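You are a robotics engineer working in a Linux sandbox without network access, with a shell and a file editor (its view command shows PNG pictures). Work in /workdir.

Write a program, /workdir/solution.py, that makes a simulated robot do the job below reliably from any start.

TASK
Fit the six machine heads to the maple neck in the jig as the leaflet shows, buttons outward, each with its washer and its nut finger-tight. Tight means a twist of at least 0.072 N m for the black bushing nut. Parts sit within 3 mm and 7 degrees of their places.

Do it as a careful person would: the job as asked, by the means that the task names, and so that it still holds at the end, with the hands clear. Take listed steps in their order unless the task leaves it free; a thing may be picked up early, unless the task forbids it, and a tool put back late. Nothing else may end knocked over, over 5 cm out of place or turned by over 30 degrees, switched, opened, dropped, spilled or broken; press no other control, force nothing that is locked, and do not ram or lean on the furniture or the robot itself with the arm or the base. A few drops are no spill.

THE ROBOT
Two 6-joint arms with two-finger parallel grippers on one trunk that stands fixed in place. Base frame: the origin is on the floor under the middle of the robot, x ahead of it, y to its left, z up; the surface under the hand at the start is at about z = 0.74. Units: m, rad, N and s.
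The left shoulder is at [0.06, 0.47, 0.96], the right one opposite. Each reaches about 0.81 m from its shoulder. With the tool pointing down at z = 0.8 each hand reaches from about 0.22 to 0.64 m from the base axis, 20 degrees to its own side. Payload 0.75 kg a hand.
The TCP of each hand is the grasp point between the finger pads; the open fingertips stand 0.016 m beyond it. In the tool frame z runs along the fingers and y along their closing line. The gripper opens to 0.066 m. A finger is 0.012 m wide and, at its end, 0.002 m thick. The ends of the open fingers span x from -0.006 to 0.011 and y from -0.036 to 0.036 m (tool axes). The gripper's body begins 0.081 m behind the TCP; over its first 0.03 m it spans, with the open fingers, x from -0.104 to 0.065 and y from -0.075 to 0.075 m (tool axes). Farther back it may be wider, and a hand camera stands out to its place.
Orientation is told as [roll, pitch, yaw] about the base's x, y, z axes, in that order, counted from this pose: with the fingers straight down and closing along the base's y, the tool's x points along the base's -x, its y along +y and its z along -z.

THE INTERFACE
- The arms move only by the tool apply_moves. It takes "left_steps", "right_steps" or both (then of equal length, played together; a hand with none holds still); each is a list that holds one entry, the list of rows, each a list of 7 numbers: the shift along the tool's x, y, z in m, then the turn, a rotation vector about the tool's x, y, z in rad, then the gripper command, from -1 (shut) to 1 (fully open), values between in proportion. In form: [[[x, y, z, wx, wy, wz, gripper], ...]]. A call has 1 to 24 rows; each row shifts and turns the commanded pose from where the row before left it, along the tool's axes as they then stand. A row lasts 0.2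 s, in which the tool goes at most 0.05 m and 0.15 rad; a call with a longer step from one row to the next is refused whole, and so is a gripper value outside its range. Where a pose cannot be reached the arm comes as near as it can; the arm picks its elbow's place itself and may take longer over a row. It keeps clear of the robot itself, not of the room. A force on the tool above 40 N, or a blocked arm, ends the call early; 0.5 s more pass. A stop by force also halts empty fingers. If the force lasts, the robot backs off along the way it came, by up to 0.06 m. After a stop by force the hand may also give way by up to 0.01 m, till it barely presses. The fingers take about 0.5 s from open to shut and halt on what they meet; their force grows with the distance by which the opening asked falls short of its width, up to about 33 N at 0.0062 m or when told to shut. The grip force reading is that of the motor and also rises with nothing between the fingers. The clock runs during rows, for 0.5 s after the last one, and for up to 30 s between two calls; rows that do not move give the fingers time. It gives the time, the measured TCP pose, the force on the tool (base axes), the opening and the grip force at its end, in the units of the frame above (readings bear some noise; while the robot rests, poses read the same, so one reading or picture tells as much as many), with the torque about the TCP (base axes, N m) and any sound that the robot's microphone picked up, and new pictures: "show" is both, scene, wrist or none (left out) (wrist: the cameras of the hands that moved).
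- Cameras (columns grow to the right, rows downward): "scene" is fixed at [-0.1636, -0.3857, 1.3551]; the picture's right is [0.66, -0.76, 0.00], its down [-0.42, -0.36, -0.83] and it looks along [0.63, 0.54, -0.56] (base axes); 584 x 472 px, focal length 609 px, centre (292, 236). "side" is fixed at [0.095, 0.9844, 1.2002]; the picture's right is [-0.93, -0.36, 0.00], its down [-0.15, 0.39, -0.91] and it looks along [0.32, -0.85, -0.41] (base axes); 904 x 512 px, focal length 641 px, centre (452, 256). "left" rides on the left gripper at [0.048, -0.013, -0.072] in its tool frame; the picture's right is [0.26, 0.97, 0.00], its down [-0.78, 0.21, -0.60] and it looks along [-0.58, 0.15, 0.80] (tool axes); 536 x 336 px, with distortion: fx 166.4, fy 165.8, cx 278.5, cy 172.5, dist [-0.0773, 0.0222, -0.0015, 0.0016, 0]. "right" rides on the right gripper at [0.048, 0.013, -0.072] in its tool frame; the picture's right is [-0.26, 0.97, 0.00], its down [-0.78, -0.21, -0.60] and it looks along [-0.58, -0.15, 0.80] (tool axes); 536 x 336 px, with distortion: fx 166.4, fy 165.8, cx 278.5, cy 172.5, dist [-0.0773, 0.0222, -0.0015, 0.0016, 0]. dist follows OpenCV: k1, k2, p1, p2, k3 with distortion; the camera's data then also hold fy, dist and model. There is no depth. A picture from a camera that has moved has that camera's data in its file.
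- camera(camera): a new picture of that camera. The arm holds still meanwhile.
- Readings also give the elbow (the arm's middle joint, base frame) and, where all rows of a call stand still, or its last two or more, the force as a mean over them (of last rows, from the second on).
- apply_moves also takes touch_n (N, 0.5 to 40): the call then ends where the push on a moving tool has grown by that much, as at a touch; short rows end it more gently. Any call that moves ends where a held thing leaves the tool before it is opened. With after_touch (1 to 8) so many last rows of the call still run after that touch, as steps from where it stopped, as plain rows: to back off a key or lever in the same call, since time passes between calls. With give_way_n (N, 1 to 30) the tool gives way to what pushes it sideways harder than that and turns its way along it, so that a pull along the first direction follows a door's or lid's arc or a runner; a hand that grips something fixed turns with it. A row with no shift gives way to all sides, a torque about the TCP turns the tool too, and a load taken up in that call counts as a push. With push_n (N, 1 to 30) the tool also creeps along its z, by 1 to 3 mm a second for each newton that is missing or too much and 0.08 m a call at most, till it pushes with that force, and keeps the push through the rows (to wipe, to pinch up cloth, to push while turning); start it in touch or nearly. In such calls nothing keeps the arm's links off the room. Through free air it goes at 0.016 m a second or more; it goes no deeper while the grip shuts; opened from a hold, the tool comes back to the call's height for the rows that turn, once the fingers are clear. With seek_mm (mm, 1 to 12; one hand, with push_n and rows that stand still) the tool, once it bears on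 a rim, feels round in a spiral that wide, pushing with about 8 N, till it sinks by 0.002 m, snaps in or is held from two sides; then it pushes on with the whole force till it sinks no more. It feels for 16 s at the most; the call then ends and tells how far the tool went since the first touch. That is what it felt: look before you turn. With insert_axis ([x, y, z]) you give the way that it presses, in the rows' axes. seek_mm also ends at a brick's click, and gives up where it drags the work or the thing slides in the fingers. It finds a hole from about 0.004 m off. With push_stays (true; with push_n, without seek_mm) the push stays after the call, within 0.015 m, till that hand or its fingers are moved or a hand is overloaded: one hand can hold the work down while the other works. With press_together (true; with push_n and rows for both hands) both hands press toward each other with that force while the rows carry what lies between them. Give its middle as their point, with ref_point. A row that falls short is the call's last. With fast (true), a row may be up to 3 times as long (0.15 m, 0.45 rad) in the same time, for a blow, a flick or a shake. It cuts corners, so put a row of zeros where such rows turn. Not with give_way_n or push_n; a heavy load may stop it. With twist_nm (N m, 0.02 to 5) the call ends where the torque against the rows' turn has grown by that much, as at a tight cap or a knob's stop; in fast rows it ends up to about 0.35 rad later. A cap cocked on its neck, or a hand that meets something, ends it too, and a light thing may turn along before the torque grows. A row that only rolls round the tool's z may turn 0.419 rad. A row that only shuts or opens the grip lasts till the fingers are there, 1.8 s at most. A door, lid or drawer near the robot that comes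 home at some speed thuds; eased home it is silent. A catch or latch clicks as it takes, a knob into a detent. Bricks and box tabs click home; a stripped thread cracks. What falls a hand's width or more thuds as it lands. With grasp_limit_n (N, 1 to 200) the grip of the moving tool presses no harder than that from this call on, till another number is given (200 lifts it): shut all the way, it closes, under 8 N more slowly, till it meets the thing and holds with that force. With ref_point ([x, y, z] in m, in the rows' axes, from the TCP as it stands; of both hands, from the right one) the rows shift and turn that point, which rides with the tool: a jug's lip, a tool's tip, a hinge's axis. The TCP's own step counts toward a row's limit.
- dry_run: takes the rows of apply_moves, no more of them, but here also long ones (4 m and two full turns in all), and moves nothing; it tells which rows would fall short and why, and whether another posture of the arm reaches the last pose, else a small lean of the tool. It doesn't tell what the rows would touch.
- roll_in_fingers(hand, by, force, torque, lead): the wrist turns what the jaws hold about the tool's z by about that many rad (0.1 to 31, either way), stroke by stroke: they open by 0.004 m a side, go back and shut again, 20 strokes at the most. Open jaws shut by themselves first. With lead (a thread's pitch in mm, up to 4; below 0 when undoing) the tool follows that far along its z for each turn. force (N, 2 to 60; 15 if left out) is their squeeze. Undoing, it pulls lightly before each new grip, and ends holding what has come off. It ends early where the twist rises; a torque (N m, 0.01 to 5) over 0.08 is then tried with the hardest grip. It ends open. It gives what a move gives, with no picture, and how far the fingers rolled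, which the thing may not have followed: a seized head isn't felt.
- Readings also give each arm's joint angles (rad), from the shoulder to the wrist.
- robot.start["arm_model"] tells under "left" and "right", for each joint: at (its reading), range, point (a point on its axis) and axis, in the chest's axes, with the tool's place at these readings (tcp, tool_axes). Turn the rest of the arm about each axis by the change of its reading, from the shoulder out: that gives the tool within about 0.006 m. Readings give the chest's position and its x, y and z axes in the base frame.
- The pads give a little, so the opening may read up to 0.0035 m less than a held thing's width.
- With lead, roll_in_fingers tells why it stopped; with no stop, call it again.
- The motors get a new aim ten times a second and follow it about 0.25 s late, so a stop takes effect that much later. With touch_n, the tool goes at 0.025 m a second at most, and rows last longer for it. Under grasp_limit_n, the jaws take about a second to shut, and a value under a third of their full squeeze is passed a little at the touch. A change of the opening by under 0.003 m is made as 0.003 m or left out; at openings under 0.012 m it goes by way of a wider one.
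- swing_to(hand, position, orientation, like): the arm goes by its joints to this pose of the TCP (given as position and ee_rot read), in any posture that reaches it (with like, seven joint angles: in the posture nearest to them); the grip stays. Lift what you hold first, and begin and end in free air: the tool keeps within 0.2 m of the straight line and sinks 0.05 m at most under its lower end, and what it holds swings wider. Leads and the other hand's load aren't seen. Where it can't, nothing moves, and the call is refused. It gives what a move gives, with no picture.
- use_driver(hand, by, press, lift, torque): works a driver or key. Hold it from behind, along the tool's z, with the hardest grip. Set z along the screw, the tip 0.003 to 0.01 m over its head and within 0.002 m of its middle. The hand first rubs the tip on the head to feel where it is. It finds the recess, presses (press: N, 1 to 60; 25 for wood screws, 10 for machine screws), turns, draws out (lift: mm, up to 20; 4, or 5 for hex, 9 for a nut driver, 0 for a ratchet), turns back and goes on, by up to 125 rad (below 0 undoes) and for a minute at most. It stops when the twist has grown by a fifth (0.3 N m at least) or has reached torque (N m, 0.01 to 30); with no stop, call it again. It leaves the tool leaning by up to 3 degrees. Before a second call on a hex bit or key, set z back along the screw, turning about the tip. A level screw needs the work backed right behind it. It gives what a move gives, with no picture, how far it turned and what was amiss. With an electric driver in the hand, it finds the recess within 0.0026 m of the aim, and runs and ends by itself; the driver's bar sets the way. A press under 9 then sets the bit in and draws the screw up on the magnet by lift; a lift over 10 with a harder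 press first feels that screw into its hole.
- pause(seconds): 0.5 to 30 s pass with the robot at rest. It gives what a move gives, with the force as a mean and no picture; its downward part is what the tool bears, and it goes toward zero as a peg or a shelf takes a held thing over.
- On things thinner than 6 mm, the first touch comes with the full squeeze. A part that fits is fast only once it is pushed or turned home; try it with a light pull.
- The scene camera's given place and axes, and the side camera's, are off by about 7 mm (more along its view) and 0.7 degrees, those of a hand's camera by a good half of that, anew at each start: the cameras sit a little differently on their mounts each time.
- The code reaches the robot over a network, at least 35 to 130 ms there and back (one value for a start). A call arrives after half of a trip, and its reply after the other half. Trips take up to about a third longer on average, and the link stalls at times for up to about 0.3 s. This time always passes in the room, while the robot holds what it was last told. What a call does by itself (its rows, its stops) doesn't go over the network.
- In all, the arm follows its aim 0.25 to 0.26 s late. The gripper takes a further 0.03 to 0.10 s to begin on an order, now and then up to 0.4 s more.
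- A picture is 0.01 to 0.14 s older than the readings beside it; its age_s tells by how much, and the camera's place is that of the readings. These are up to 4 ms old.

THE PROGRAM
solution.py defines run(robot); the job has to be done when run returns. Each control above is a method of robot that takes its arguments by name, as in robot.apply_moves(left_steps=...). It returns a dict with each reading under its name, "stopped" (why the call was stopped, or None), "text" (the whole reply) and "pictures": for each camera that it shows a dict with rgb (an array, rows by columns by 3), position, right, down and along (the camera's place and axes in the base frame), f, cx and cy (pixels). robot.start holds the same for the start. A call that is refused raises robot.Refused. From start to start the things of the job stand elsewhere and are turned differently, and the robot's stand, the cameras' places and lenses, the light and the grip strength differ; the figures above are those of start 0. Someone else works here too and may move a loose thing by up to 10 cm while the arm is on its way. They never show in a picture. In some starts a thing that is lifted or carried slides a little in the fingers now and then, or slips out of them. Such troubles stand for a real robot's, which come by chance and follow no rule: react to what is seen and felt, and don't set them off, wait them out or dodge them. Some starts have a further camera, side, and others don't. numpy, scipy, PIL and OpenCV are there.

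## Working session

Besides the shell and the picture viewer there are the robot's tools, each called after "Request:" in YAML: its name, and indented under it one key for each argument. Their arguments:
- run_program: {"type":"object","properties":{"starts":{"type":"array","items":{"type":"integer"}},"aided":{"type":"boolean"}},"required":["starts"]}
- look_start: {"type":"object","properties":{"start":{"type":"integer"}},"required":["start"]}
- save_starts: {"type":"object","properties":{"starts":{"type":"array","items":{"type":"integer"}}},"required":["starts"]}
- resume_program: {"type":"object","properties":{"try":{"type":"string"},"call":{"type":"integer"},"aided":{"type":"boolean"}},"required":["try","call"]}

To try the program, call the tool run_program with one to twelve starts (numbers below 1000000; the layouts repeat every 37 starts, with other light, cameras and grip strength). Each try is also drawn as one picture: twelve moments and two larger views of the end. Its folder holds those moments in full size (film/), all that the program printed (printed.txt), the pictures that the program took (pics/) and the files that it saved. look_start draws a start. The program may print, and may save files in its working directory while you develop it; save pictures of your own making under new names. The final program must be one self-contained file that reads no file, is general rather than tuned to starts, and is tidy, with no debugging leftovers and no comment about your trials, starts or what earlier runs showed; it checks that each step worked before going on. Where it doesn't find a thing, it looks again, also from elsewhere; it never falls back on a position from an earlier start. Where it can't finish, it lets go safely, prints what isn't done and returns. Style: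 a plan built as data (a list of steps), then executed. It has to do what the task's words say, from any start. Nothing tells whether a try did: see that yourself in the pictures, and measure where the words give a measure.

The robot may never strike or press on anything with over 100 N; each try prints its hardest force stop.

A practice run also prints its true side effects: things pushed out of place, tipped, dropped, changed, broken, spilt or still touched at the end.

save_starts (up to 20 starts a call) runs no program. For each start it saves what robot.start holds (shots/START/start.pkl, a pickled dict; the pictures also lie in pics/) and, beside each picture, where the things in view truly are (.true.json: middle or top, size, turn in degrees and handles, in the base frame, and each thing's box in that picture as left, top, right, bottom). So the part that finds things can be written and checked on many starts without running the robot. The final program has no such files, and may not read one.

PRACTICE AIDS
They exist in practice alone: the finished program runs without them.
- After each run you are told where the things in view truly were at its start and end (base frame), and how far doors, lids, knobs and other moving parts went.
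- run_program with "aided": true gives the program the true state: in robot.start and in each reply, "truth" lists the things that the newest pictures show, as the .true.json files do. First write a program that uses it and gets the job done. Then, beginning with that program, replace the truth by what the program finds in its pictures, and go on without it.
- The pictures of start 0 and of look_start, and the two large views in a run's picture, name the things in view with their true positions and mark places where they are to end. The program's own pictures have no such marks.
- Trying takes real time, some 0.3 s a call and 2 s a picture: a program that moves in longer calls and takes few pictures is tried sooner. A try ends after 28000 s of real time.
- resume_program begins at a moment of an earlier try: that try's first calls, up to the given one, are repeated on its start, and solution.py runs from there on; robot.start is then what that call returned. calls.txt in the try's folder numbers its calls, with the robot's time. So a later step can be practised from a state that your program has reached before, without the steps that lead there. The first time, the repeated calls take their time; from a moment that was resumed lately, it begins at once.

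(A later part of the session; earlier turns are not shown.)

```bash
cd /workdir && ls && wc -l src/*.py && cat exp.py && cat build.sh && cat smoke.sh
```

```text
__pycache__
build.sh
calls.py
devtools.py
dumpall.py
e1.py
e2.py
ed.py
exp.py
fake.py
geo.py
lib.py
lib0.py
mont.py
names.py
old
ov.py
pics
pr.sh
pv.py
runs
shots
smoke.sh
solution.py
src
src_bak1
src_bak2
src_bak3
src_bak4
start0
t1.py
t10.py
t11.py
t12.py
t13.py
t14.py
t15.py
t16.py
t17.py
t18.py
t19.py
t2.py
t20.py
t21.py
t22.py
t23.py
t24.py
t25.py
t26.py
t27.py
t28.py
t29.py
t3.py
t30.py
t31.py
t32.py
t33.py
t34.py
t35.py
t36.py
t37.py
t38.py
t39.py
t4.py
t40.py
t41.py
t42.py
t43.py
t44.py
t45.py
t46.py
t47.py
t48.py
t49.py
t5.py
t50.py
t51.py
t52.py
t53.py
t54.py
t55.py
t56.py
t57.py
t6.py
t60.py
t61.py
t62.py
t63.py
t64.py
t65.py
t66.py
t7.py
t8.py
t9.py
t9b.py
tr.py
v
   110 src/a_base.py
   290 src/b_arm.py
   229 src/c_view.py
   278 src/d_parts.py
    86 src/d_partsneck.py
   127 src/e_cell.py
   216 src/f_plan.py
   404 src/g_job.py
   171 src/h_neck.py
   160 src/i_posts.py
    52 src/j_run.py
  2123 total
_run=run
def run(robot):
    global PLAN,attempt
    PLAN=[s for s in PLAN if not s.what.startswith('tighten') or s.what[-1] in '26']
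    at=attempt
    def attempt(job,what,*a):
        n=ROBOT[0].n
        if not what.startswith('seat') or len(job.fitted)<int(what[-1]):log('==',what,round(ROBOT[0].last['t']))
        ok=at(job,what,*a)
        if ROBOT[0].n>n:save_state(job,f'state{ROBOT[0].n}',quiet=True)
        return ok
    try:_run(record(robot))
    except Exception:traceback.print_exc(file=sys.stdout)
    log('cpu',round(time.process_time()))
    print(' '*2000+'.')
#!/bin/bash
# build.sh [exp file]: lib.py for offline use; solution.py = lib + devtools + experiment
cd /workdir; cat src/*.py devtools.py > lib.py
if [ -n "$1" ]; then cat lib.py $1 > solution.py; else cat src/*.py > solution.py; fi
python3 -m py_compile solution.py
#!/bin/bash
# plays the logged replies of a run's beginning into solution.py
mkdir -p /tmp/smoke; cd /tmp/smoke; python3 - <<PY
import runpy,pickle
def read_log(path):
    out=[]
    with open(path+'/log.pkl','rb') as f:
        while len(out)<${2:-70}:
            try: out.append(pickle.load(f))
            except EOFError: break
    return out
class R:
    class Refused(Exception):pass
    def __init__(s):s.L=read_log('/workdir/runs/${1:-010_start0}');s.start=s.L[0][2];s.n=0
    def apply_moves(s,**kw):
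        s.k=getattr(s,'k',0)+1
        if s.k>400:raise SystemExit('enough')
        if not kw.get('show'):return dict(s.L[s.n][2],stopped=None)
        side='left' if 'left_steps' in kw else 'right'
        while True:
            s.n+=1
            if s.n>=len(s.L):raise SystemExit('end of log')
            if side in (s.L[s.n][2].get('pictures') or {}):return s.L[s.n][2]
runpy.run_path('/workdir/solution.py')['run'](R())
PY
```

```bash
cd /workdir && cat src/a_base.py src/b_arm.py
```

```text
"""Fit six machine heads, the neck, six washers and six nuts in the jig.

Lengths are in metres and angles in radians. Places are given in the jig's frame: its origin lies on the
bench under the middle of the white plate, x points away from the robot, y toward the heel rest, z up.
"""
import functools
import itertools
from collections import Counter, namedtuple
from dataclasses import dataclass

import cv2
import numpy as np
from scipy.ndimage import gaussian_filter1d, map_coordinates

MM = 1e-3
DEG = np.pi / 180
UP = np.array([0.0, 0.0, 1.0])
BENCH_Z = 0.74


class Setback(Exception):
    """A step did not work out; it may be tried again."""


# ---------------------------------------------------------------------------------------------- geometry

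def rot(vector):
    return cv2.Rodrigues(np.asarray(vector, float))[0]


def rotvec(matrix):
    skew = np.array([matrix[2, 1] - matrix[1, 2], matrix[0, 2] - matrix[2, 0], matrix[1, 0] - matrix[0, 1]]) / 2
    sine, cosine = np.linalg.norm(skew), (np.trace(matrix) - 1) / 2
    if cosine < -0.99:
        return cv2.Rodrigues(np.ascontiguousarray(matrix))[0].ravel()
    return skew if sine < 1e-12 else skew * np.arctan2(sine, cosine) / sine


def rot_y(angle):
    c, s = np.cos(angle), np.sin(angle)
    return np.array([[c, 0, s], [0, 1.0, 0], [-s, 0, c]])


def rot_z(angle):
    c, s = np.cos(angle), np.sin(angle)
    return np.array([[c, -s, 0], [s, c, 0], [0, 0, 1.0]])


def frame(place=(0, 0, 0), axes=None):
    pose = np.eye(4)
    pose[:3, 3] = place
    if axes is not None:
        pose[:3, :3] = axes
    return pose


def inverse(pose):
    return frame(-pose[:3, :3].T @ pose[:3, 3], pose[:3, :3].T)


def apply(pose, points):
    return np.asarray(points, float) @ pose[:3, :3].T + pose[:3, 3]


def twist(six):
    return frame(six[:3], rot(six[3:6]))


def untwist(pose):
    return np.r_[pose[:3, 3], rotvec(pose[:3, :3])]


def shifted(pose, by):
    return frame(pose[:3, 3] + by, pose[:3, :3])


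def between(a, b, share):
    turn = rotvec(a[:3, :3].T @ b[:3, :3])
    return frame(a[:3, 3] + share * (b[:3, 3] - a[:3, 3]), a[:3, :3] @ rot(share * turn))


def wrap(angle, period=2 * np.pi):
    return (angle + period / 2) % period - period / 2


def unit(vector):
    return vector / np.linalg.norm(vector, axis=-1, keepdims=True)


def heading_of(vector):
    return np.arctan2(vector[1], vector[0])


def along(heading):
    return np.array([np.cos(heading), np.sin(heading), 0.0])


def spiral(radius, turns=3):
    """Level offsets that wind outward to `radius`, eight to a turn."""
    return np.array([radius * (0.1 + 0.9 * share) * along(2 * np.pi * turns * share) for share in np.linspace(0, 1, 8 * turns)])


FINGERS_DOWN = np.diag([-1.0, 1.0, -1.0])


def hand_axes(heading, tilt=0.0):
    """Tool axes with a level closing line and the fingers leaning by `tilt` toward `heading`."""
    return rot_z(heading) @ rot_y(-tilt) @ FINGERS_DOWN


# -------------------------------------------------------------------------------------------------- arms

JOINTS = [0, 1, 3, 4, 5, 6]
UPPER_ARM, FOREARM, WRIST_TO_TCP = np.array([0.05955, 0.0, 0.3]), 0.3, 0.1997
TCP_TO_TIPS = frame([3.3 * MM, 0, 15.7 * MM])
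FULL_OPENING = 0.066
LOWEST = np.array([-3.0, -1.7, 0.33, -2.9, -1.75, -2.98])
HIGHEST = np.array([3.0, 1.195, 2.9, 2.9, 2.12, 2.98])
NOTICED = np.array([1.0, 2.0, 2.5, 2.0, 2.0, 2.0]) * 1e-3      # joint steps below this count as standing still
STIFFNESS = np.array([165.0, 165.0, 165.0, 40.0, 40.0, 40.0])  # N m per rad of lead
SHOULDER = np.arange(6) == 1
BENT = 0.62                                                    # with a straighter elbow, readings may be millimetres off


def wrist_reach(q):
    return abs(0.306 * np.sin(q[1] + 0.196) + FOREARM * np.sin(q[1] + q[2]))


class Arm:
    """One arm: its kinematics, its calibration and closed-loop moves of the point between its fingertips."""

    def __init__(self, robot, side):
        self.robot, self.side = robot, side
        mirror = 1.0 if side == "left" else -1.0
        self.signs = np.array([-mirror, 1, 1, -mirror, 1, -mirror])
        self.shoulder = np.array(robot.start["arm_model"][side]["point"][1]) + robot.start["chest position"]
        view, right = unit(np.array([-0.5765, 0.1532 * mirror, 0.8026])), np.array([0.2568 * mirror, 0.9665, 0])
        right = unit(right - view * (right @ view))
        self.mount = frame([0.048, -0.013 * mirror, -0.072], np.array([right, np.cross(view, right), view]).T)
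        self.errors = np.zeros(18)                  # joint zeros, camera mount, shoulder
        self.base = frame([0, 0, -BENCH_Z])         # from the robot's base frame to the jig's
        self.opening, self.load = FULL_OPENING, 0.0
        self.read(robot.start)
        self.lead = self.dead_band(self.q)[0]       # how far the motors' aim is ahead of the readings

    # Kinematics of the readings, in the robot's base frame.

    def forward(self, q, jacobian=False):
        q = q * self.signs
        waist = rot_z(q[0])
        elbow = self.shoulder + waist @ rot_y(q[1]) @ UPPER_ARM
        forearm = waist @ rot_y(q[1] + q[2])
        wrist = elbow + forearm[:, 2] * FOREARM
        rolled = forearm @ rot_z(q[3])
        axes = rolled @ rot_y(q[4]) @ rot_z(q[5])
        tcp = wrist + axes[:, 2] * WRIST_TO_TCP
        if not jacobian:
            return frame(tcp, axes)
        pins = np.array([UP, waist[:, 1], waist[:, 1], forearm[:, 2], rolled[:, 1], axes[:, 2]]) * self.signs[:, None]
        levers = tcp - np.array([self.shoulder, self.shoulder, elbow, wrist, wrist, wrist])
        return np.vstack([np.cross(pins, levers).T, pins.T])

    def backward(self, tcp):
        wrist = tcp[:3, 3] - tcp[:3, 2] * WRIST_TO_TCP - self.shoulder
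        upper, crook = np.linalg.norm(UPPER_ARM), np.arctan2(UPPER_ARM[0], UPPER_ARM[2])
        cosine = (wrist @ wrist - upper ** 2 - FOREARM ** 2) / (2 * upper * FOREARM)
        if abs(cosine) > 1:
            return None
        bend, waist = np.arccos(cosine), heading_of(wrist)
        lift = (np.arctan2(np.hypot(*wrist[:2]), wrist[2]) - crook
                - np.arctan2(FOREARM * np.sin(bend), upper + FOREARM * cosine))
        rest = (rot_z(waist) @ rot_y(lift + bend + crook)).T @ tcp[:3, :3]
        return self.signs * [waist, lift, bend + crook, np.arctan2(rest[1, 2], rest[0, 2]),
                             np.arccos(np.clip(rest[2, 2], -1, 1)), np.arctan2(rest[2, 1], -rest[2, 0])]

    def read(self, reply):
        self.reply = reply
        roll, pitch, yaw = reply[self.side + "_ee_rot"]
        axes = rot_z(yaw) @ rot_y(pitch) @ rot([roll, 0, 0]) @ FINGERS_DOWN
        q = np.array(reply[self.side + "_joint angles"])[JOINTS]
        rough = self.forward(q)
        miss = np.r_[reply[self.side + "_position"] - rough[:3, 3], rotvec(axes @ rough[:3, :3].T)]
        weights = np.array([10, 10, 10, 1, 1, 1.0])
        system = np.vstack([self.forward(q, True) * weights[:, None], np.eye(6)])
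        self.q = q + np.linalg.lstsq(system, np.r_[miss * weights, np.zeros(6)], rcond=None)[0]
        self.width = reply[self.side + "_gripper_width"]

    # Calibrated poses, in the jig's frame.

    def footing(self, errors):
        return frame(self.shoulder) @ twist(errors[12:]) @ frame(-self.shoulder)

    def camera_pose(self, q, errors, base):
        return base @ self.footing(errors) @ self.forward(q + errors[:6]) @ self.mount @ twist(errors[6:12])

    def pose_at(self, q):
        return self.base @ self.footing(self.errors) @ self.forward(q + self.errors[:6]) @ TCP_TO_TIPS

    @property
    def pose(self):
        return self.pose_at(self.q)

    @property
    def root(self):
        return apply(self.base, self.shoulder)

    def solve(self, pose, slack=0.0):
        """The joint readings that put the fingertips at `pose`, or None where it is out of reach."""
        q = self.backward(inverse(self.base @ self.footing(self.errors)) @ pose @ inverse(TCP_TO_TIPS))
        if q is None:
            return None
        q = wrap(q - self.errors[:6])
        fits = (q >= LOWEST - slack).all() and (q <= HIGHEST + slack).all() and q[4] > 0.12 - slack
        return q if fits else None

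    def joints_for(self, pose):
        q = self.solve(pose, slack=0.025)
        if q is None:
            raise Setback(f"the {self.side} hand does not reach {np.round(pose[:3, 3], 3)}")
        return q

    # Moves.

    def dead_band(self, q):
        """The middle and the half width of the range of leads in which friction holds each joint still."""
        reach, load = wrist_reach(q), self.load
        return (np.array([0, -44 * reach - 2.0 * load, -6 - 0.9 * load, 0, -4, 0]) * 1e-3,
                np.array([2.4, 2.5 + 25 * reach + 0.7 * load, 5.5, 2.6, 3.5, 2.4]) * 1e-3)

    def efforts(self):
        """The torques of the first three motors beyond the arm's own weight, from the force reading."""
        slopes, lever = self.forward(self.q, True), -WRIST_TO_TCP * self.forward(self.q)[:3, 2]
        force = self.reply.get(self.side + "_mean force") if not self.reply.get("stopped") else None
        return (slopes[:3].T + np.cross(slopes[3:].T, lever))[:3] @ (force or self.reply[self.side + "_ft_force"])

    def rows(self, aims):
        grip = 2 * self.opening / FULL_OPENING - 1
        poses = [self.forward(q) for q in [self.q + self.lead, *aims]]
        return [[*map(float, untwist(inverse(a) @ b)), float(grip)] for a, b in zip(poses, poses[1:])]

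    def took(self, reply, aim, free):
        """Take in a reply. In free air the joints' dead bands tell how far the aim can be from the readings."""
        before = self.q
        self.read(reply)
        self.lead = aim - self.q
        (droop, friction), moved = self.dead_band(self.q), self.q - before
        if reply["stopped"]:
            self.lead = droop - np.r_[self.efforts() / STIFFNESS[:3], 0, 0, 0] + self.load * np.array([0, 2.0, 0.9, 0, 0, 0]) * 1e-3
        elif free:
            sliding = np.abs(moved) > 3 * NOTICED
            self.lead += 0.4 * sliding * (droop + friction * np.sign(moved) - self.lead)
            self.lead = np.clip(self.lead, droop - friction - 0.008, droop + friction + 0.008)

    def play(self, aims, free=True, look=False, **options):
        """Send the motors through `aims`, one a row."""
        aims = list(aims)
        while aims:
            batch, aims = aims[:24], aims[24:]
            show = {"show": "wrist"} if look and not aims else {}
            reply = self.robot.apply_moves(**{self.side + "_steps": [self.rows(batch)]}, **show, **options)
            self.took(reply, batch[-1], free)
            if reply["stopped"]:
                break
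        return self.reply["stopped"]

    def line(self, goals, stride, start=None):
        """Joint readings along straight lines through the fingertip poses `goals`."""
        path = [self.q if start is None else start]
        for goal in goals:
            first, start, last = path[-1], self.pose_at(path[-1]), self.joints_for(goal)
            step = untwist(inverse(start) @ goal)
            count = int(np.ceil(max(np.linalg.norm(step[:3]) / stride, np.linalg.norm(step[3:]) / 0.1, 1e-3)))
            for share in np.arange(1, count + 1) / count:
                q = self.solve(between(start, goal, share), slack=0.025)
                path.append(first + share * (last - first) if q is None else q)
        return path[1:]

    def arc(self, end, height):
        """Joint readings on the joints' direct way to `end`, kept above `height`."""
        lever, path = np.abs(end - self.q), []
        count = int(np.ceil(max(lever @ [0.6, 0.5, 0.3, 0.15, 0.15, 0] / 0.045, lever[3:].sum() / 0.13, 1e-3)))
        for q in np.linspace(self.q, end, count + 1)[1:]:
            pose = self.pose_at(q)
            raised = self.solve(shifted(pose, max(0.0, height - pose[2, 3]) * UP))
            path.append(q if raised is None or np.abs(raised - q).max() > 0.8 else raised)
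        return path

    def aims_along(self, path, anchor, force=0.0):
        """Aims that lead from the joint readings `anchor` through `path`, each pushed ahead by the friction to be met.

        With a `force`, the shoulder bears down with it while the other joints are braced to stay on the path.
        """
        droop, friction = self.dead_band(anchor)
        aims, push = [], 1.0 * SHOULDER if force else np.clip((self.q + self.lead - anchor - droop) / friction, -1, 1)
        for q in path:
            moving, (droop, friction) = np.abs(q - anchor) > NOTICED, self.dead_band(q)
            push, anchor = np.where(moving, np.sign(q - anchor), push), np.where(moving, q, anchor)
            aims.append(q + droop + push * friction + self.bracing(q, force))
        return aims

    def bracing(self, q, force):
        return -force * self.forward(q, True)[2] / STIFFNESS if force else 0.0

    def in_rows(self, aims):
        """Keep aims within the joints' ranges and split steps that are too long for one row."""
        rows, last = [], self.q + self.lead
        for aim in aims:
            aim = np.clip(aim, LOWEST - 0.06, HIGHEST + 0.025)
            step = untwist(inverse(self.forward(last)) @ self.forward(aim))
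            count = int(max(np.linalg.norm(step[:3]) / 0.045, np.linalg.norm(step[3:]) / 0.135)) + 1
            rows += list(np.linspace(last, aim, count + 1)[1:])
            last = aim
        return rows

    def follow(self, path, rest=0, anchor=None, force=0.0, **options):
        """Go through the joint readings `path`; a downward `force` lasts up to its end."""
        aims = self.aims_along(path, self.q if anchor is None else anchor, force)
        return self.play(self.in_rows(aims + [aims[-1] - self.bracing(path[-1], force)] * max(rest, force > 0)), **options)

    def press(self, force, toward=None, **options):
        """Bear down with `force`, and keep it up; in free air the hand sinks by some millimetres."""
        aims = self.aims_along([self.q] if toward is None else self.line([toward], 0.002), self.q, force)
        return self.play(self.in_rows(aims + aims[-1:]), free=False, **options)

    def move(self, *goals, stride=0.03, **options):
        return self.follow(self.line(goals, stride), **options)

    def hold(self, rows=1, **options):
        return self.play([self.q + self.lead] * rows, **options)

    def settle(self, goal, across=0.6 * MM, height=2.0 * MM, turn=1.0 * DEG, tries=10):
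        """Close in on `goal` until the readings say that the fingertips are there."""
        target = self.joints_for(goal)
        for _ in range(tries):
            pose = self.pose
            miss, askew = goal[:3, 3] - pose[:3, 3], rotvec(goal[:3, :3] @ pose[:3, :3].T)
            if np.hypot(*miss[:2]) < across and abs(miss[2]) < height and np.linalg.norm(askew) < turn:
                return True
            step = self.fewest_joints(target - self.q, across, height, turn)
            droop, friction = self.dead_band(self.q)
            aim = self.q + np.where(step != 0, step + droop + friction * np.sign(step),
                                    np.clip(self.lead, droop - 0.5 * friction, droop + 0.5 * friction))
            stuck = self.q
            self.play(self.in_rows([aim]))
            refused = (step != 0) & ((self.q - stuck) * np.sign(step) < 0.3 * np.abs(step))
            self.lead -= refused * np.sign(step) * 0.3 * friction
        return False

    def fewest_joints(self, miss, across, height, turn):
        """The joint step that best makes up for the joint error `miss`, counting each joint that moves as a risk."""
        weights = 1 / np.array([across, across, height, turn, turn, turn])
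        effect = self.forward(self.q, True) * weights[:, None]
        wanted, scatter = effect @ miss, np.sum((effect * NOTICED) ** 2, axis=0)
        options = []
        for used in itertools.product((False, True), repeat=6):
            used, step = np.array(used), np.zeros(6)
            if used.any():
                part = effect[:, used]
                step[used] = np.linalg.solve(part.T @ part + 200 * np.eye(used.sum()), part.T @ wanted)
                options.append((np.sum((wanted - effect @ step) ** 2) + 0.3 * scatter[used].sum(), step))
        return min(options, key=lambda option: option[0])[1]

    def swoop(self, goal, above, below):
        """From `above` the pose `goal` to `below` it by the shoulder alone, the other joints being lined up first."""
        target = self.joints_for(goal)
        lever = SHOULDER / self.forward(target, True)[2, 1]
        self.move(self.pose_at(target + above * lever), stride=0.004)
        for _ in range(6):
            if self.settle(self.pose_at(np.where(SHOULDER, self.q, target)), 0.5 * MM, 1.2 * MM, 1.5 * DEG, tries=1):
                break
        droop, friction = self.dead_band(self.q)
        still = self.q + np.clip(self.lead, droop - 0.3 * friction, droop + 0.3 * friction)
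        self.play([np.where(SHOULDER, q + droop + friction, still) for q in np.linspace(self.q, target - below * lever, 5)[1:]], free=False)

    def stir(self, goal, point, offsets, force=0.0):
        """Bear toward `goal` and slide `point` through level `offsets`, with the two joints of the stiff shoulder held still."""
        target = self.joints_for(goal)
        slopes = self.forward(target, True)
        slopes[:3] += np.cross(slopes[3:].T, point - apply(goal, -TCP_TO_TIPS[:3, 3])).T
        effect = (slopes / np.array([MM, MM, MM, 0.1, 0.1, 0.02])[:, None])[:, 2:]
        wanted = np.c_[offsets @ self.base[:3, :3] / MM, np.zeros((len(offsets), 3))]
        steps = np.linalg.solve(effect.T @ effect + 20 * np.eye(4), effect.T @ wanted.T).T
        self.follow([target + np.r_[0, 0, step] for step in steps], free=False, anchor=target, force=force)

    def grip(self, opening, force=None, **options):
        self.opening = opening
        if force:
            options["grasp_limit_n"] = force
        self.hold(free=False, **options)
        return self.width

    def look(self):
        """A picture from the hand's camera, taken at rest."""
        self.hold(2, free=False, look=True)
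        return self.seen()

    def seen(self):
        return View(self.reply["pictures"][self.side], self)
```

```bash
cd /workdir && cat src/e_cell.py src/f_plan.py
```

```text
# ---------------------------------------------------------------------------------------------- the cell

TRAVEL_HEIGHT, HOVER = 0.115, 0.03


class Cell:
    """Both arms, calibrated against the jig, and their ways across the bench."""

    def __init__(self, robot):
        self.robot = robot
        self.arms = [Arm(robot, "left"), Arm(robot, "right")]
        self.sightings, self.mounts, self.parked = [], {}, set()
        self.views = []

    def other(self, arm):
        return self.arms[1 - self.arms.index(arm)]

    def nearer(self, place):
        return min(self.arms, key=lambda arm: np.linalg.norm(place - arm.root))

    def park(self, arm):
        if arm not in self.parked:
            self.travel(arm, frame(arm.root * [1, 1, 0] + [0.3, -0.1 * np.sign(arm.shoulder[1]), 0.26], hand_axes(0.0)), yields=False)
            self.parked.add(arm)

    def rise(self, arm, height):
        """Straight up, drawing in toward the shoulder where the arm's reach asks for it."""
        pose = arm.pose
        if pose[2, 3] < height - 5 * MM:
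            first = self.within_reach(arm, shifted(pose, min(HOVER, height - pose[2, 3]) * UP), min(arm.q[2], 0.4), 0.02)
            arm.move(first, self.within_reach(arm, shifted(pose, (height - pose[2, 3]) * UP)), stride=0.02)

    @staticmethod
    def within_reach(arm, pose, elbow=0.52, slack=-0.02):
        inward = unit((arm.root - pose[:3, 3]) * [1, 1, 0])
        for way in np.arange(0, 0.1, MM):
            q = arm.solve(shifted(pose, way * inward), slack)
            if q is not None and q[2] >= elbow:
                return shifted(pose, way * inward)
        return pose

    def travel(self, arm, goal, height=TRAVEL_HEIGHT, yields=True, **options):
        """Up, across by the joints and down to `goal`; the other arm makes room first."""
        if yields:
            self.park(self.other(arm))
        self.parked.discard(arm)
        self.rise(arm, height)
        above = self.within_reach(arm, shifted(goal, max(0.0, height - goal[2, 3]) * UP))
        path = arm.arc(arm.joints_for(above), height - 5 * MM)
        if not np.allclose(above, goal):
            path += path[-1:] + arm.line([goal], 0.02, start=path[-1])
        if arm.follow(path, **options):
            raise Setback(f"the {arm.side} arm was stopped on its way: {arm.reply['stopped']}")

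    def vantage(self, arm, target, distance, swing=0.0, tilt=0.0, aside=0.0):
        """A reachable pose from which the camera has `target` clear of the fingers."""
        sight = unit(np.array([-0.2, aside, 1.0]))
        heading = heading_of(target - arm.root)
        options = itertools.product(np.arange(tilt, 49 * DEG, 3 * DEG), (1.0, 0.75, 0.5, 0.25, 0.0), np.arange(0, 0.2, 0.015))
        for lean, share, back in sorted(options, key=lambda o: o[0] + abs(swing) * (1 - o[1]) + 8 * o[2]):
            axes = hand_axes(heading + swing * share, lean)
            camera = target - axes @ sight * (distance + back)
            pose = frame(camera - axes @ (arm.mount[:3, 3] - TCP_TO_TIPS[:3, 3]), axes)
            pose[2, 3] = max(pose[2, 3], 0.075)
            q = arm.solve(pose)
            if q is not None and q[2] > BENT + 0.03:
                return pose
        raise Setback(f"the {arm.side} camera cannot look at {np.round(target, 3)}")

    def snap(self, arm, pose, **options):
        self.travel(arm, pose, rest=3, look=True, **options)
        return arm.seen()

    def find_jig(self):
        """Look over the bench until the plate is seen, and move the frame's origin under it."""
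        for (x, tilt), (arm, y) in itertools.product([(0.36, 8), (0.44, 22), (0.3, 0)], zip(self.arms[::-1], (-0.12, 0.12))):
            view = self.snap(arm, frame([x, y, 0.25], hand_axes(0.0, tilt * DEG)))
            score, plate = spot_plate(view, np.arange(0.25, 0.8, 2 * MM), np.arange(-0.4, 0.4, 2 * MM))
            if score > 0.75 and fit_plate(view, inverse(plate) @ view.pose):
                for each in self.arms:
                    each.base = inverse(plate) @ each.base
                return
        raise Setback("the jig's plate is not in sight")

    def sight_plate(self, view, doubt):
        """Add the view to the calibration if it shows the plate within `doubt` of where it is expected."""
        score, plate = spot_plate(view, np.arange(-0.06 - doubt, 0.06 + doubt, 2 * MM), np.arange(-0.084 - doubt, 0.084 + doubt, 2 * MM))
        fit = fit_plate(view, inverse(plate) @ view.pose) if score > 0.6 else None
        if fit:
            self.sightings.append((view, *fit))
        return bool(fit)

    def calibrate(self):
        looks = [(0.26, 0, 10, 0.0, 66), (0.22, 70, 5, 0.0, 40), (0.27, 35, 35, -0.2, 20), (0.20, 0, 0, 0.15, 66),
                 (0.24, -35, 35, 0.2, 30), (0.22, -75, 5, 0.0, 50), (0.30, -50, 20, -0.2, 14), (0.20, 10, 42, 0.0, 66)]
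        self.sightings, self.views = [], []
        for arm in self.arms[::-1]:
            views = []
            for distance, swing, tilt, aside, opening in looks:
                arm.opening = opening * MM
                views.append(self.snap(arm, self.vantage(arm, PLATE_TOP * UP, distance, swing * DEG, tilt * DEG, aside), height=0.075))
            if sum(self.sight_plate(view, 0.03) for view in views) < 5:
                raise Setback(f"the {arm.side} camera does not make out the plate")
            self.mounts[arm] = fit_fingers(views)
            self.views += views
        self.recalibrate()

    def recalibrate(self):
        calibrate(self.arms, self.sightings, self.mounts)
        for view in self.views:
            view.locate()

    def register(self, view):
        """Take the view's pose from the plate, if it shows, and keep the sighting; gives the change of pose."""
        fit = fit_plate(view, view.pose, (4, 3, 2, 2))
        change = fit[0] @ inverse(view.pose) if fit else np.eye(4)
        view.pose, view.tips = change @ view.pose, change @ view.tips
        if fit and view.q[2] > BENT - 0.02:
            self.sightings.append((view, *fit))
        return change

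    def look_at(self, place, distance=0.21, swing=0.0, arm=None):
        arm = arm or self.nearer(place)
        arm.opening = FULL_OPENING
        return self.snap(arm, self.vantage(arm, np.asarray(place, float), distance, swing), height=0.1)



# ------------------------------------------------------------------------------------------ choosing grips

def slab(x0, x1, y0, y1, top):
    return np.array([[x, y, top] for x in (x0, x1) for y in (y0, y1)])


BOARD_TOP, POCKET_FLOOR, REST_TOP, REST_FRONT, REST_BACK = 8 * MM, 12 * MM, 24 * MM, 0.515, 0.56
NUT_SEAT, THREAD_START, ROUND_POST, POST_TOP = 40 * MM, 46.2 * MM, 53.5 * MM, 59 * MM
FIXTURES = [slab(-0.043, 0.043, 0.07, 0.572, BOARD_TOP),       # the jig's board,
            slab(-0.051, 0.051, -0.077, 0.077, PLATE_TOP),     # its pocket plate
            slab(-0.041, 0.041, REST_FRONT, REST_BACK, REST_TOP),          # and its heel rest
            slab(-0.17, -0.16, -0.108, 0.186, RAIL_TOP),        # the rail along the bench's front
            slab(-0.25, 0.3, 0.695, 0.84, 0.04)]               # the parts of another job


class Ground:
    """How high things stand on the bench, widened by a narrow, a fair and a wide margin."""
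    STEP, CORNER, SHAPE = 1.5 * MM, np.array([-0.5, -0.45]), (580, 880)
    MARGINS, PRICES = (1.5 * MM, 4.5 * MM, 9 * MM), (np.inf, 2.5, 0.6)

    def __init__(self, blocks):
        heights = np.zeros(self.SHAPE, np.float32)
        for block in sorted(blocks, key=lambda block: block[:, 2].max()):
            cv2.fillConvexPoly(heights, cv2.convexHull(self.cells(block)[:, ::-1].copy()), float(block[:, 2].max()))
        sizes = [2 * round(margin / self.STEP) + 1 for margin in self.MARGINS]
        self.levels = [heights] + [cv2.dilate(heights, cv2.getStructuringElement(cv2.MORPH_ELLIPSE, (size, size))) for size in sizes]

    def cells(self, points):
        return np.clip(np.round((points[:, :2] - self.CORNER) / self.STEP), 0, np.array(self.SHAPE) - 1).astype(np.int32)

    def top(self, points, widened=0):
        return self.levels[widened][tuple(self.cells(np.atleast_2d(points)).T)]

    def bears(self, place):
        """Tells whether a part may lie flat at `place`."""
        return self.top(place + prism(ring(3, 6), 0)).min() - MM < place[2] < self.top(place, 1)[0] + MM

    def props(self, place):
        """Tells whether there is a step at `place` that a part may lean on."""
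        around = self.top(place + prism(ring(11), 0))
        return (np.abs(around - place[2]) < MM).any() and self.top(place, 3)[0] > place[2] + 3 * MM

    def crowding(self, points, floor=0.0):
        """The price of having the hand's `points` near things that stand out above `floor`."""
        cells = tuple(self.cells(points).T)
        for level, margin, price in zip(self.levels[1:], self.MARGINS, self.PRICES):
            if (level[cells] > np.maximum(floor + MM, points[:, 2] - min(0.6 * margin, 2.5 * MM))).any():
                return price
        return 0.0


@functools.cache
def hand_points(*openings):
    """Points on the fingers, the gripper's face and the camera, in the frame of the fingertips."""
    points = [[x, y, -0.093] for x in np.linspace(-0.107, 0.063, 18) for y in np.linspace(-0.076, 0.076, 16)]
    points += [[0.055, y, -0.084] for y in np.linspace(-0.035, 0.035, 8)]
    for opening, side, back in itertools.product(openings, (-1, 1), np.array([0, 3, 7, 12, 18, 25, 33, 42, 52, 64, 78]) * MM):
        a, b, c, d = finger_corners(opening, side, back)[4:]
        count = 3 + int(back / 0.012)
        points += [*np.linspace(a, b, count), *np.linspace(c, d, count), *np.linspace(a, c, count)[1:-1], *np.linspace(b, d, count)[1:-1]]
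    return np.array(points)


Grip = namedtuple("Grip", "opening width force lowest")
GRIPS = {HEAD.name: Grip(24 * MM, 7.8 * MM, 200, 17 * MM), WASHER.name: Grip(27 * MM, 16.2 * MM, 12, 0.0), NUT.name: Grip(25 * MM, 13.3 * MM, 20, 0.0)}
HEADINGS, TILTS = np.arange(0, 360, 7.5) * DEG, np.arange(0, 49, 6) * DEG
TIP_HALF = 4.93 * MM


def grip_pose(kind, place, heading, tilt):
    """The fingertips' pose for taking a part that stands at `place`. Flat parts are taken with the tips' low corners."""
    back = TIP_HALF * {HEAD.name: 0.0, NUT.name: min(1.0, tilt / (40 * DEG)), WASHER.name: min(1.0, tilt / (15 * DEG))}[kind.name]
    lift = GRIPS[kind.name].lowest + TIP_HALF * np.sin(tilt)
    return frame(place + lift * UP + back * np.cos(tilt) * along(heading), hand_axes(heading, tilt))


def strain(arm, pose):
    """How badly the arm is placed for fine work at `pose`."""
    q = arm.solve(pose)
    above = None if q is None else arm.solve(shifted(pose, HOVER * UP))
    if above is None:
        return np.inf
    elbow = 4 * max(0.0, 0.72 - q[2]) + 25 * max(0.0, BENT - q[2]) + 10 * max(0.0, BENT - above[2])
    return elbow + 8 * max(0.0, q[1] - 1.08) + 3 * max(0.0, 0.5 - q[4]) + 0.1 * abs(q[5]) + 0.1 * abs(q[3]) + 4 * max(0.0, abs(q[5]) - 2.7)


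def grip_costs(arm, kind, place, ground):
    """The cost of each tilt (rows) and heading (columns) of the hand at a part that stands at `place`."""
    grip, costs = GRIPS[kind.name], np.full((len(TILTS), len(HEADINGS)), np.inf)
    if np.hypot(*(place - arm.root)[:2]) < 0.79:
        points = hand_points(grip.opening, grip.width)
        for (i, tilt), (j, heading) in itertools.product(enumerate(TILTS), enumerate(HEADINGS)):
            pose = grip_pose(kind, place, heading, tilt)
            cost = strain(arm, pose)
            if cost < np.inf:
                costs[i, j] = cost + ground.crowding(apply(pose, points), place[2]) + 2.0 * tilt ** 2 + 0.5 * tilt
    return costs


def foothold(part):
    """The place at which the part is taken: a leaning washer is taken on its low side, clear of its prop."""
    aside = 6 * MM * along(heading_of(part.pose[:, 2])) * (part.leans and part.kind is WASHER)
    return np.r_[(part.place + aside)[:2], part.floor]


def taking_costs(arm, part, ground):
    """Like `grip_costs`; at a flat part both fingertips have to find something to stand on."""
    place, costs = foothold(part), grip_costs(arm, part.kind, foothold(part), ground)
    if part.kind is not HEAD:
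        sideways = np.array([along(heading + np.pi / 2) for heading in HEADINGS]) * GRIPS[part.kind.name].opening / 2
        costs[:, np.minimum(ground.top(place + sideways, 1), ground.top(place - sideways, 1)) < part.floor - MM] += 6.0
        costs += (part.leans or part.floor > 0) * 3.0 * TILTS[:, None] + part.leans * 8.0 * np.abs(np.sin(HEADINGS - heading_of(part.pose[:, 2])))
    return costs


Carry = namedtuple("Carry", "cost arm part tilt heading turn target")
Carry.__doc__ = "Take `part` with `arm` at this `tilt` and `heading`, `turn` the hand about the vertical and put the part at the place `target`."


def best_carry(arm, part, taking, target, leaving):
    """Join the costs of `taking` the part and of `leaving` it at the pose `target`; only a head has to keep to its yaw."""
    def turned(costs, angle):
        return np.maximum(*(np.roll(costs, -int(rounded_off(angle / HEADINGS[1])), axis=1) for rounded_off in (np.floor, np.ceil)))

    if part.kind is NUT:
        taking = np.where(np.abs(wrap(HEADINGS - part.yaw, NUT.period)) <= HEADINGS[1] / 2 + 1e-9, taking, np.inf)
    if part.kind is HEAD:
        turn = heading_of(target[:, 0]) - part.yaw
        costs, headings = np.hstack([taking + turned(leaving, turn), turned(taking, -turn) + leaving]), np.r_[HEADINGS, HEADINGS - turn]
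    else:
        costs, headings = taking + leaving.min(1, keepdims=True), HEADINGS
    i, j = np.unravel_index(costs.argmin(), costs.shape)
    if part.kind is not HEAD:
        turn = HEADINGS[leaving[i].argmin()] - HEADINGS[j]
    return Carry(costs[i, j], arm, part, TILTS[i], headings[j], turn, target[:3, 3])


def stroke_costs(costs, steps):
    """From the `costs` of single poses, those of clockwise strokes over so many `steps`, by the heading at which they start."""
    return np.max([np.roll(costs, step, axis=1) for step in range(steps + 1)], axis=0)


def cheapest(options):
    return min(options, key=lambda option: option[0])


def neck_hold(spot, pitch, roll):
    """The fingertips' pose on the neck, in its frame: leaning by `pitch` toward the headstock and by `roll` across."""
    height = max(9 * MM, 1.5 * MM + 32 * MM * np.sin(roll) + TIP_HALF * np.sin(pitch))
    return frame([(19 * MM - height) * np.tan(roll), spot, height], rot_y(-roll) @ hand_axes(-np.pi / 2, pitch))


def best_hold(arm, ground, spots, pitches, course):
    """The hold that suits all of the neck's `course`: (pose, where along the neck it is propped, whether it rises)."""
    def cost(spot, pitch, roll):
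        hold, total = neck_hold(spot, pitch, roll), 0.5 * pitch + 6 * roll ** 2 + roll
        for pose, prop, rises in course:
            tips = pose @ hold
            q = arm.solve(tips)
            if q is None:
                return np.inf
            torque = 15 * wrist_reach(q) + borne(spot, prop) * np.hypot(*(tips[:3, 3] - arm.root)[:2])
            total += (min(strain(arm, tips), 6) + min(ground.crowding(apply(tips, hand_points(0.05))), 30)) / len(course)
            total += 2 * max(0.0, torque - (10.6 if rises else 11.6)) ** 2
        return total

    options = itertools.product(spots, pitches * DEG, np.arange(0, 25, 3) * DEG)
    price, choice = min((cost(*option), option) for option in options)
    if price == np.inf:
        raise Setback("the neck is out of reach")
    log('hold', round(price, 2), choice[0], round(choice[1] / DEG), round(choice[2] / DEG))
    return neck_hold(*choice)


def borne(spot, prop):
    """The part of the neck's weight that a hand at `spot` bears while the neck is propped at `prop`."""
    return NECK_WEIGHT * (NECK_BALANCE - prop) / (spot - prop)


NECK_SHIFT, HEEL_LANE, OVER_POSTS = 0.12, 0.095, 0.076
HEADSTOCK_HOLDS = (0.17, 0.2, 0.23), np.arange(20, 41, 5)


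def heel_course(neck):
    """The neck's way while its heel is drawn along the jig and laid on the rest; the headstock trails on the bench."""
    length = 0.6
    tip = apply(neck, [0, NECK_TIP, 0]) * [1, 1, 0]
    heel, end = apply(neck, [0, NECK_TIP + length, 0]) * [1, 1, 0], NECK_SHIFT + NECK_TIP + length - 0.012
    beside = max(heel[1], end - 0.035)
    course = [(neck, NECK_TIP, False)]
    for goal in np.array([[min(heel[0], HEEL_LANE + 0.02), heel[1], 0.008], [HEEL_LANE, beside, 0.010], [HEEL_LANE, beside, 0.048],
                          [-0.018, end, 0.048], [-0.018, end, 0.027]]):
        for point in np.linspace(heel, goal, 12):
            tip = (point - length * unit(point - tip)) * [1, 1, 0]
        course.append((lying(tip, goal, NECK_TIP), NECK_TIP, goal[2] > 0.04))
        heel = goal
    return course


def headstock_course(neck):
    """The neck's way from beside the plate to over the posts, while its heel slides on the rest."""
    x, y, z = neck[:3, 3]
    prop = apply(neck, [0, (REST_BACK - y) / neck[1, 1], 0]) * [1, 1, 0] + REST_TOP * UP
    out = max(x, 0.094)
    return [(neck, REST_FRONT - y, False), (lying([out, y, z + 2 * MM], prop + 2 * MM * UP), REST_FRONT - y, False),
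            (lying([out, y, OVER_POSTS], prop), REST_BACK - y, True), (lying([0, y, OVER_POSTS], prop), REST_BACK - y, True),
            (lying([0, 0, OVER_POSTS], [0, REST_BACK, REST_TOP]), REST_BACK, False)]


def aside_course(neck):
    """The way of a neck that lies on the posts, up and back to beside the plate."""
    prop = REST_BACK - neck[1, 3]
    lifted = lying(neck[:3, 3] * [1, 1, 0] + OVER_POSTS * UP, apply(neck, [0, prop, 0]))
    aside = lying([0.11, NECK_SHIFT, 4 * MM], [0, REST_BACK, REST_TOP])
    return [(neck, prop, False), (lifted, prop, True), *headstock_course(aside)[-2::-1]]
```

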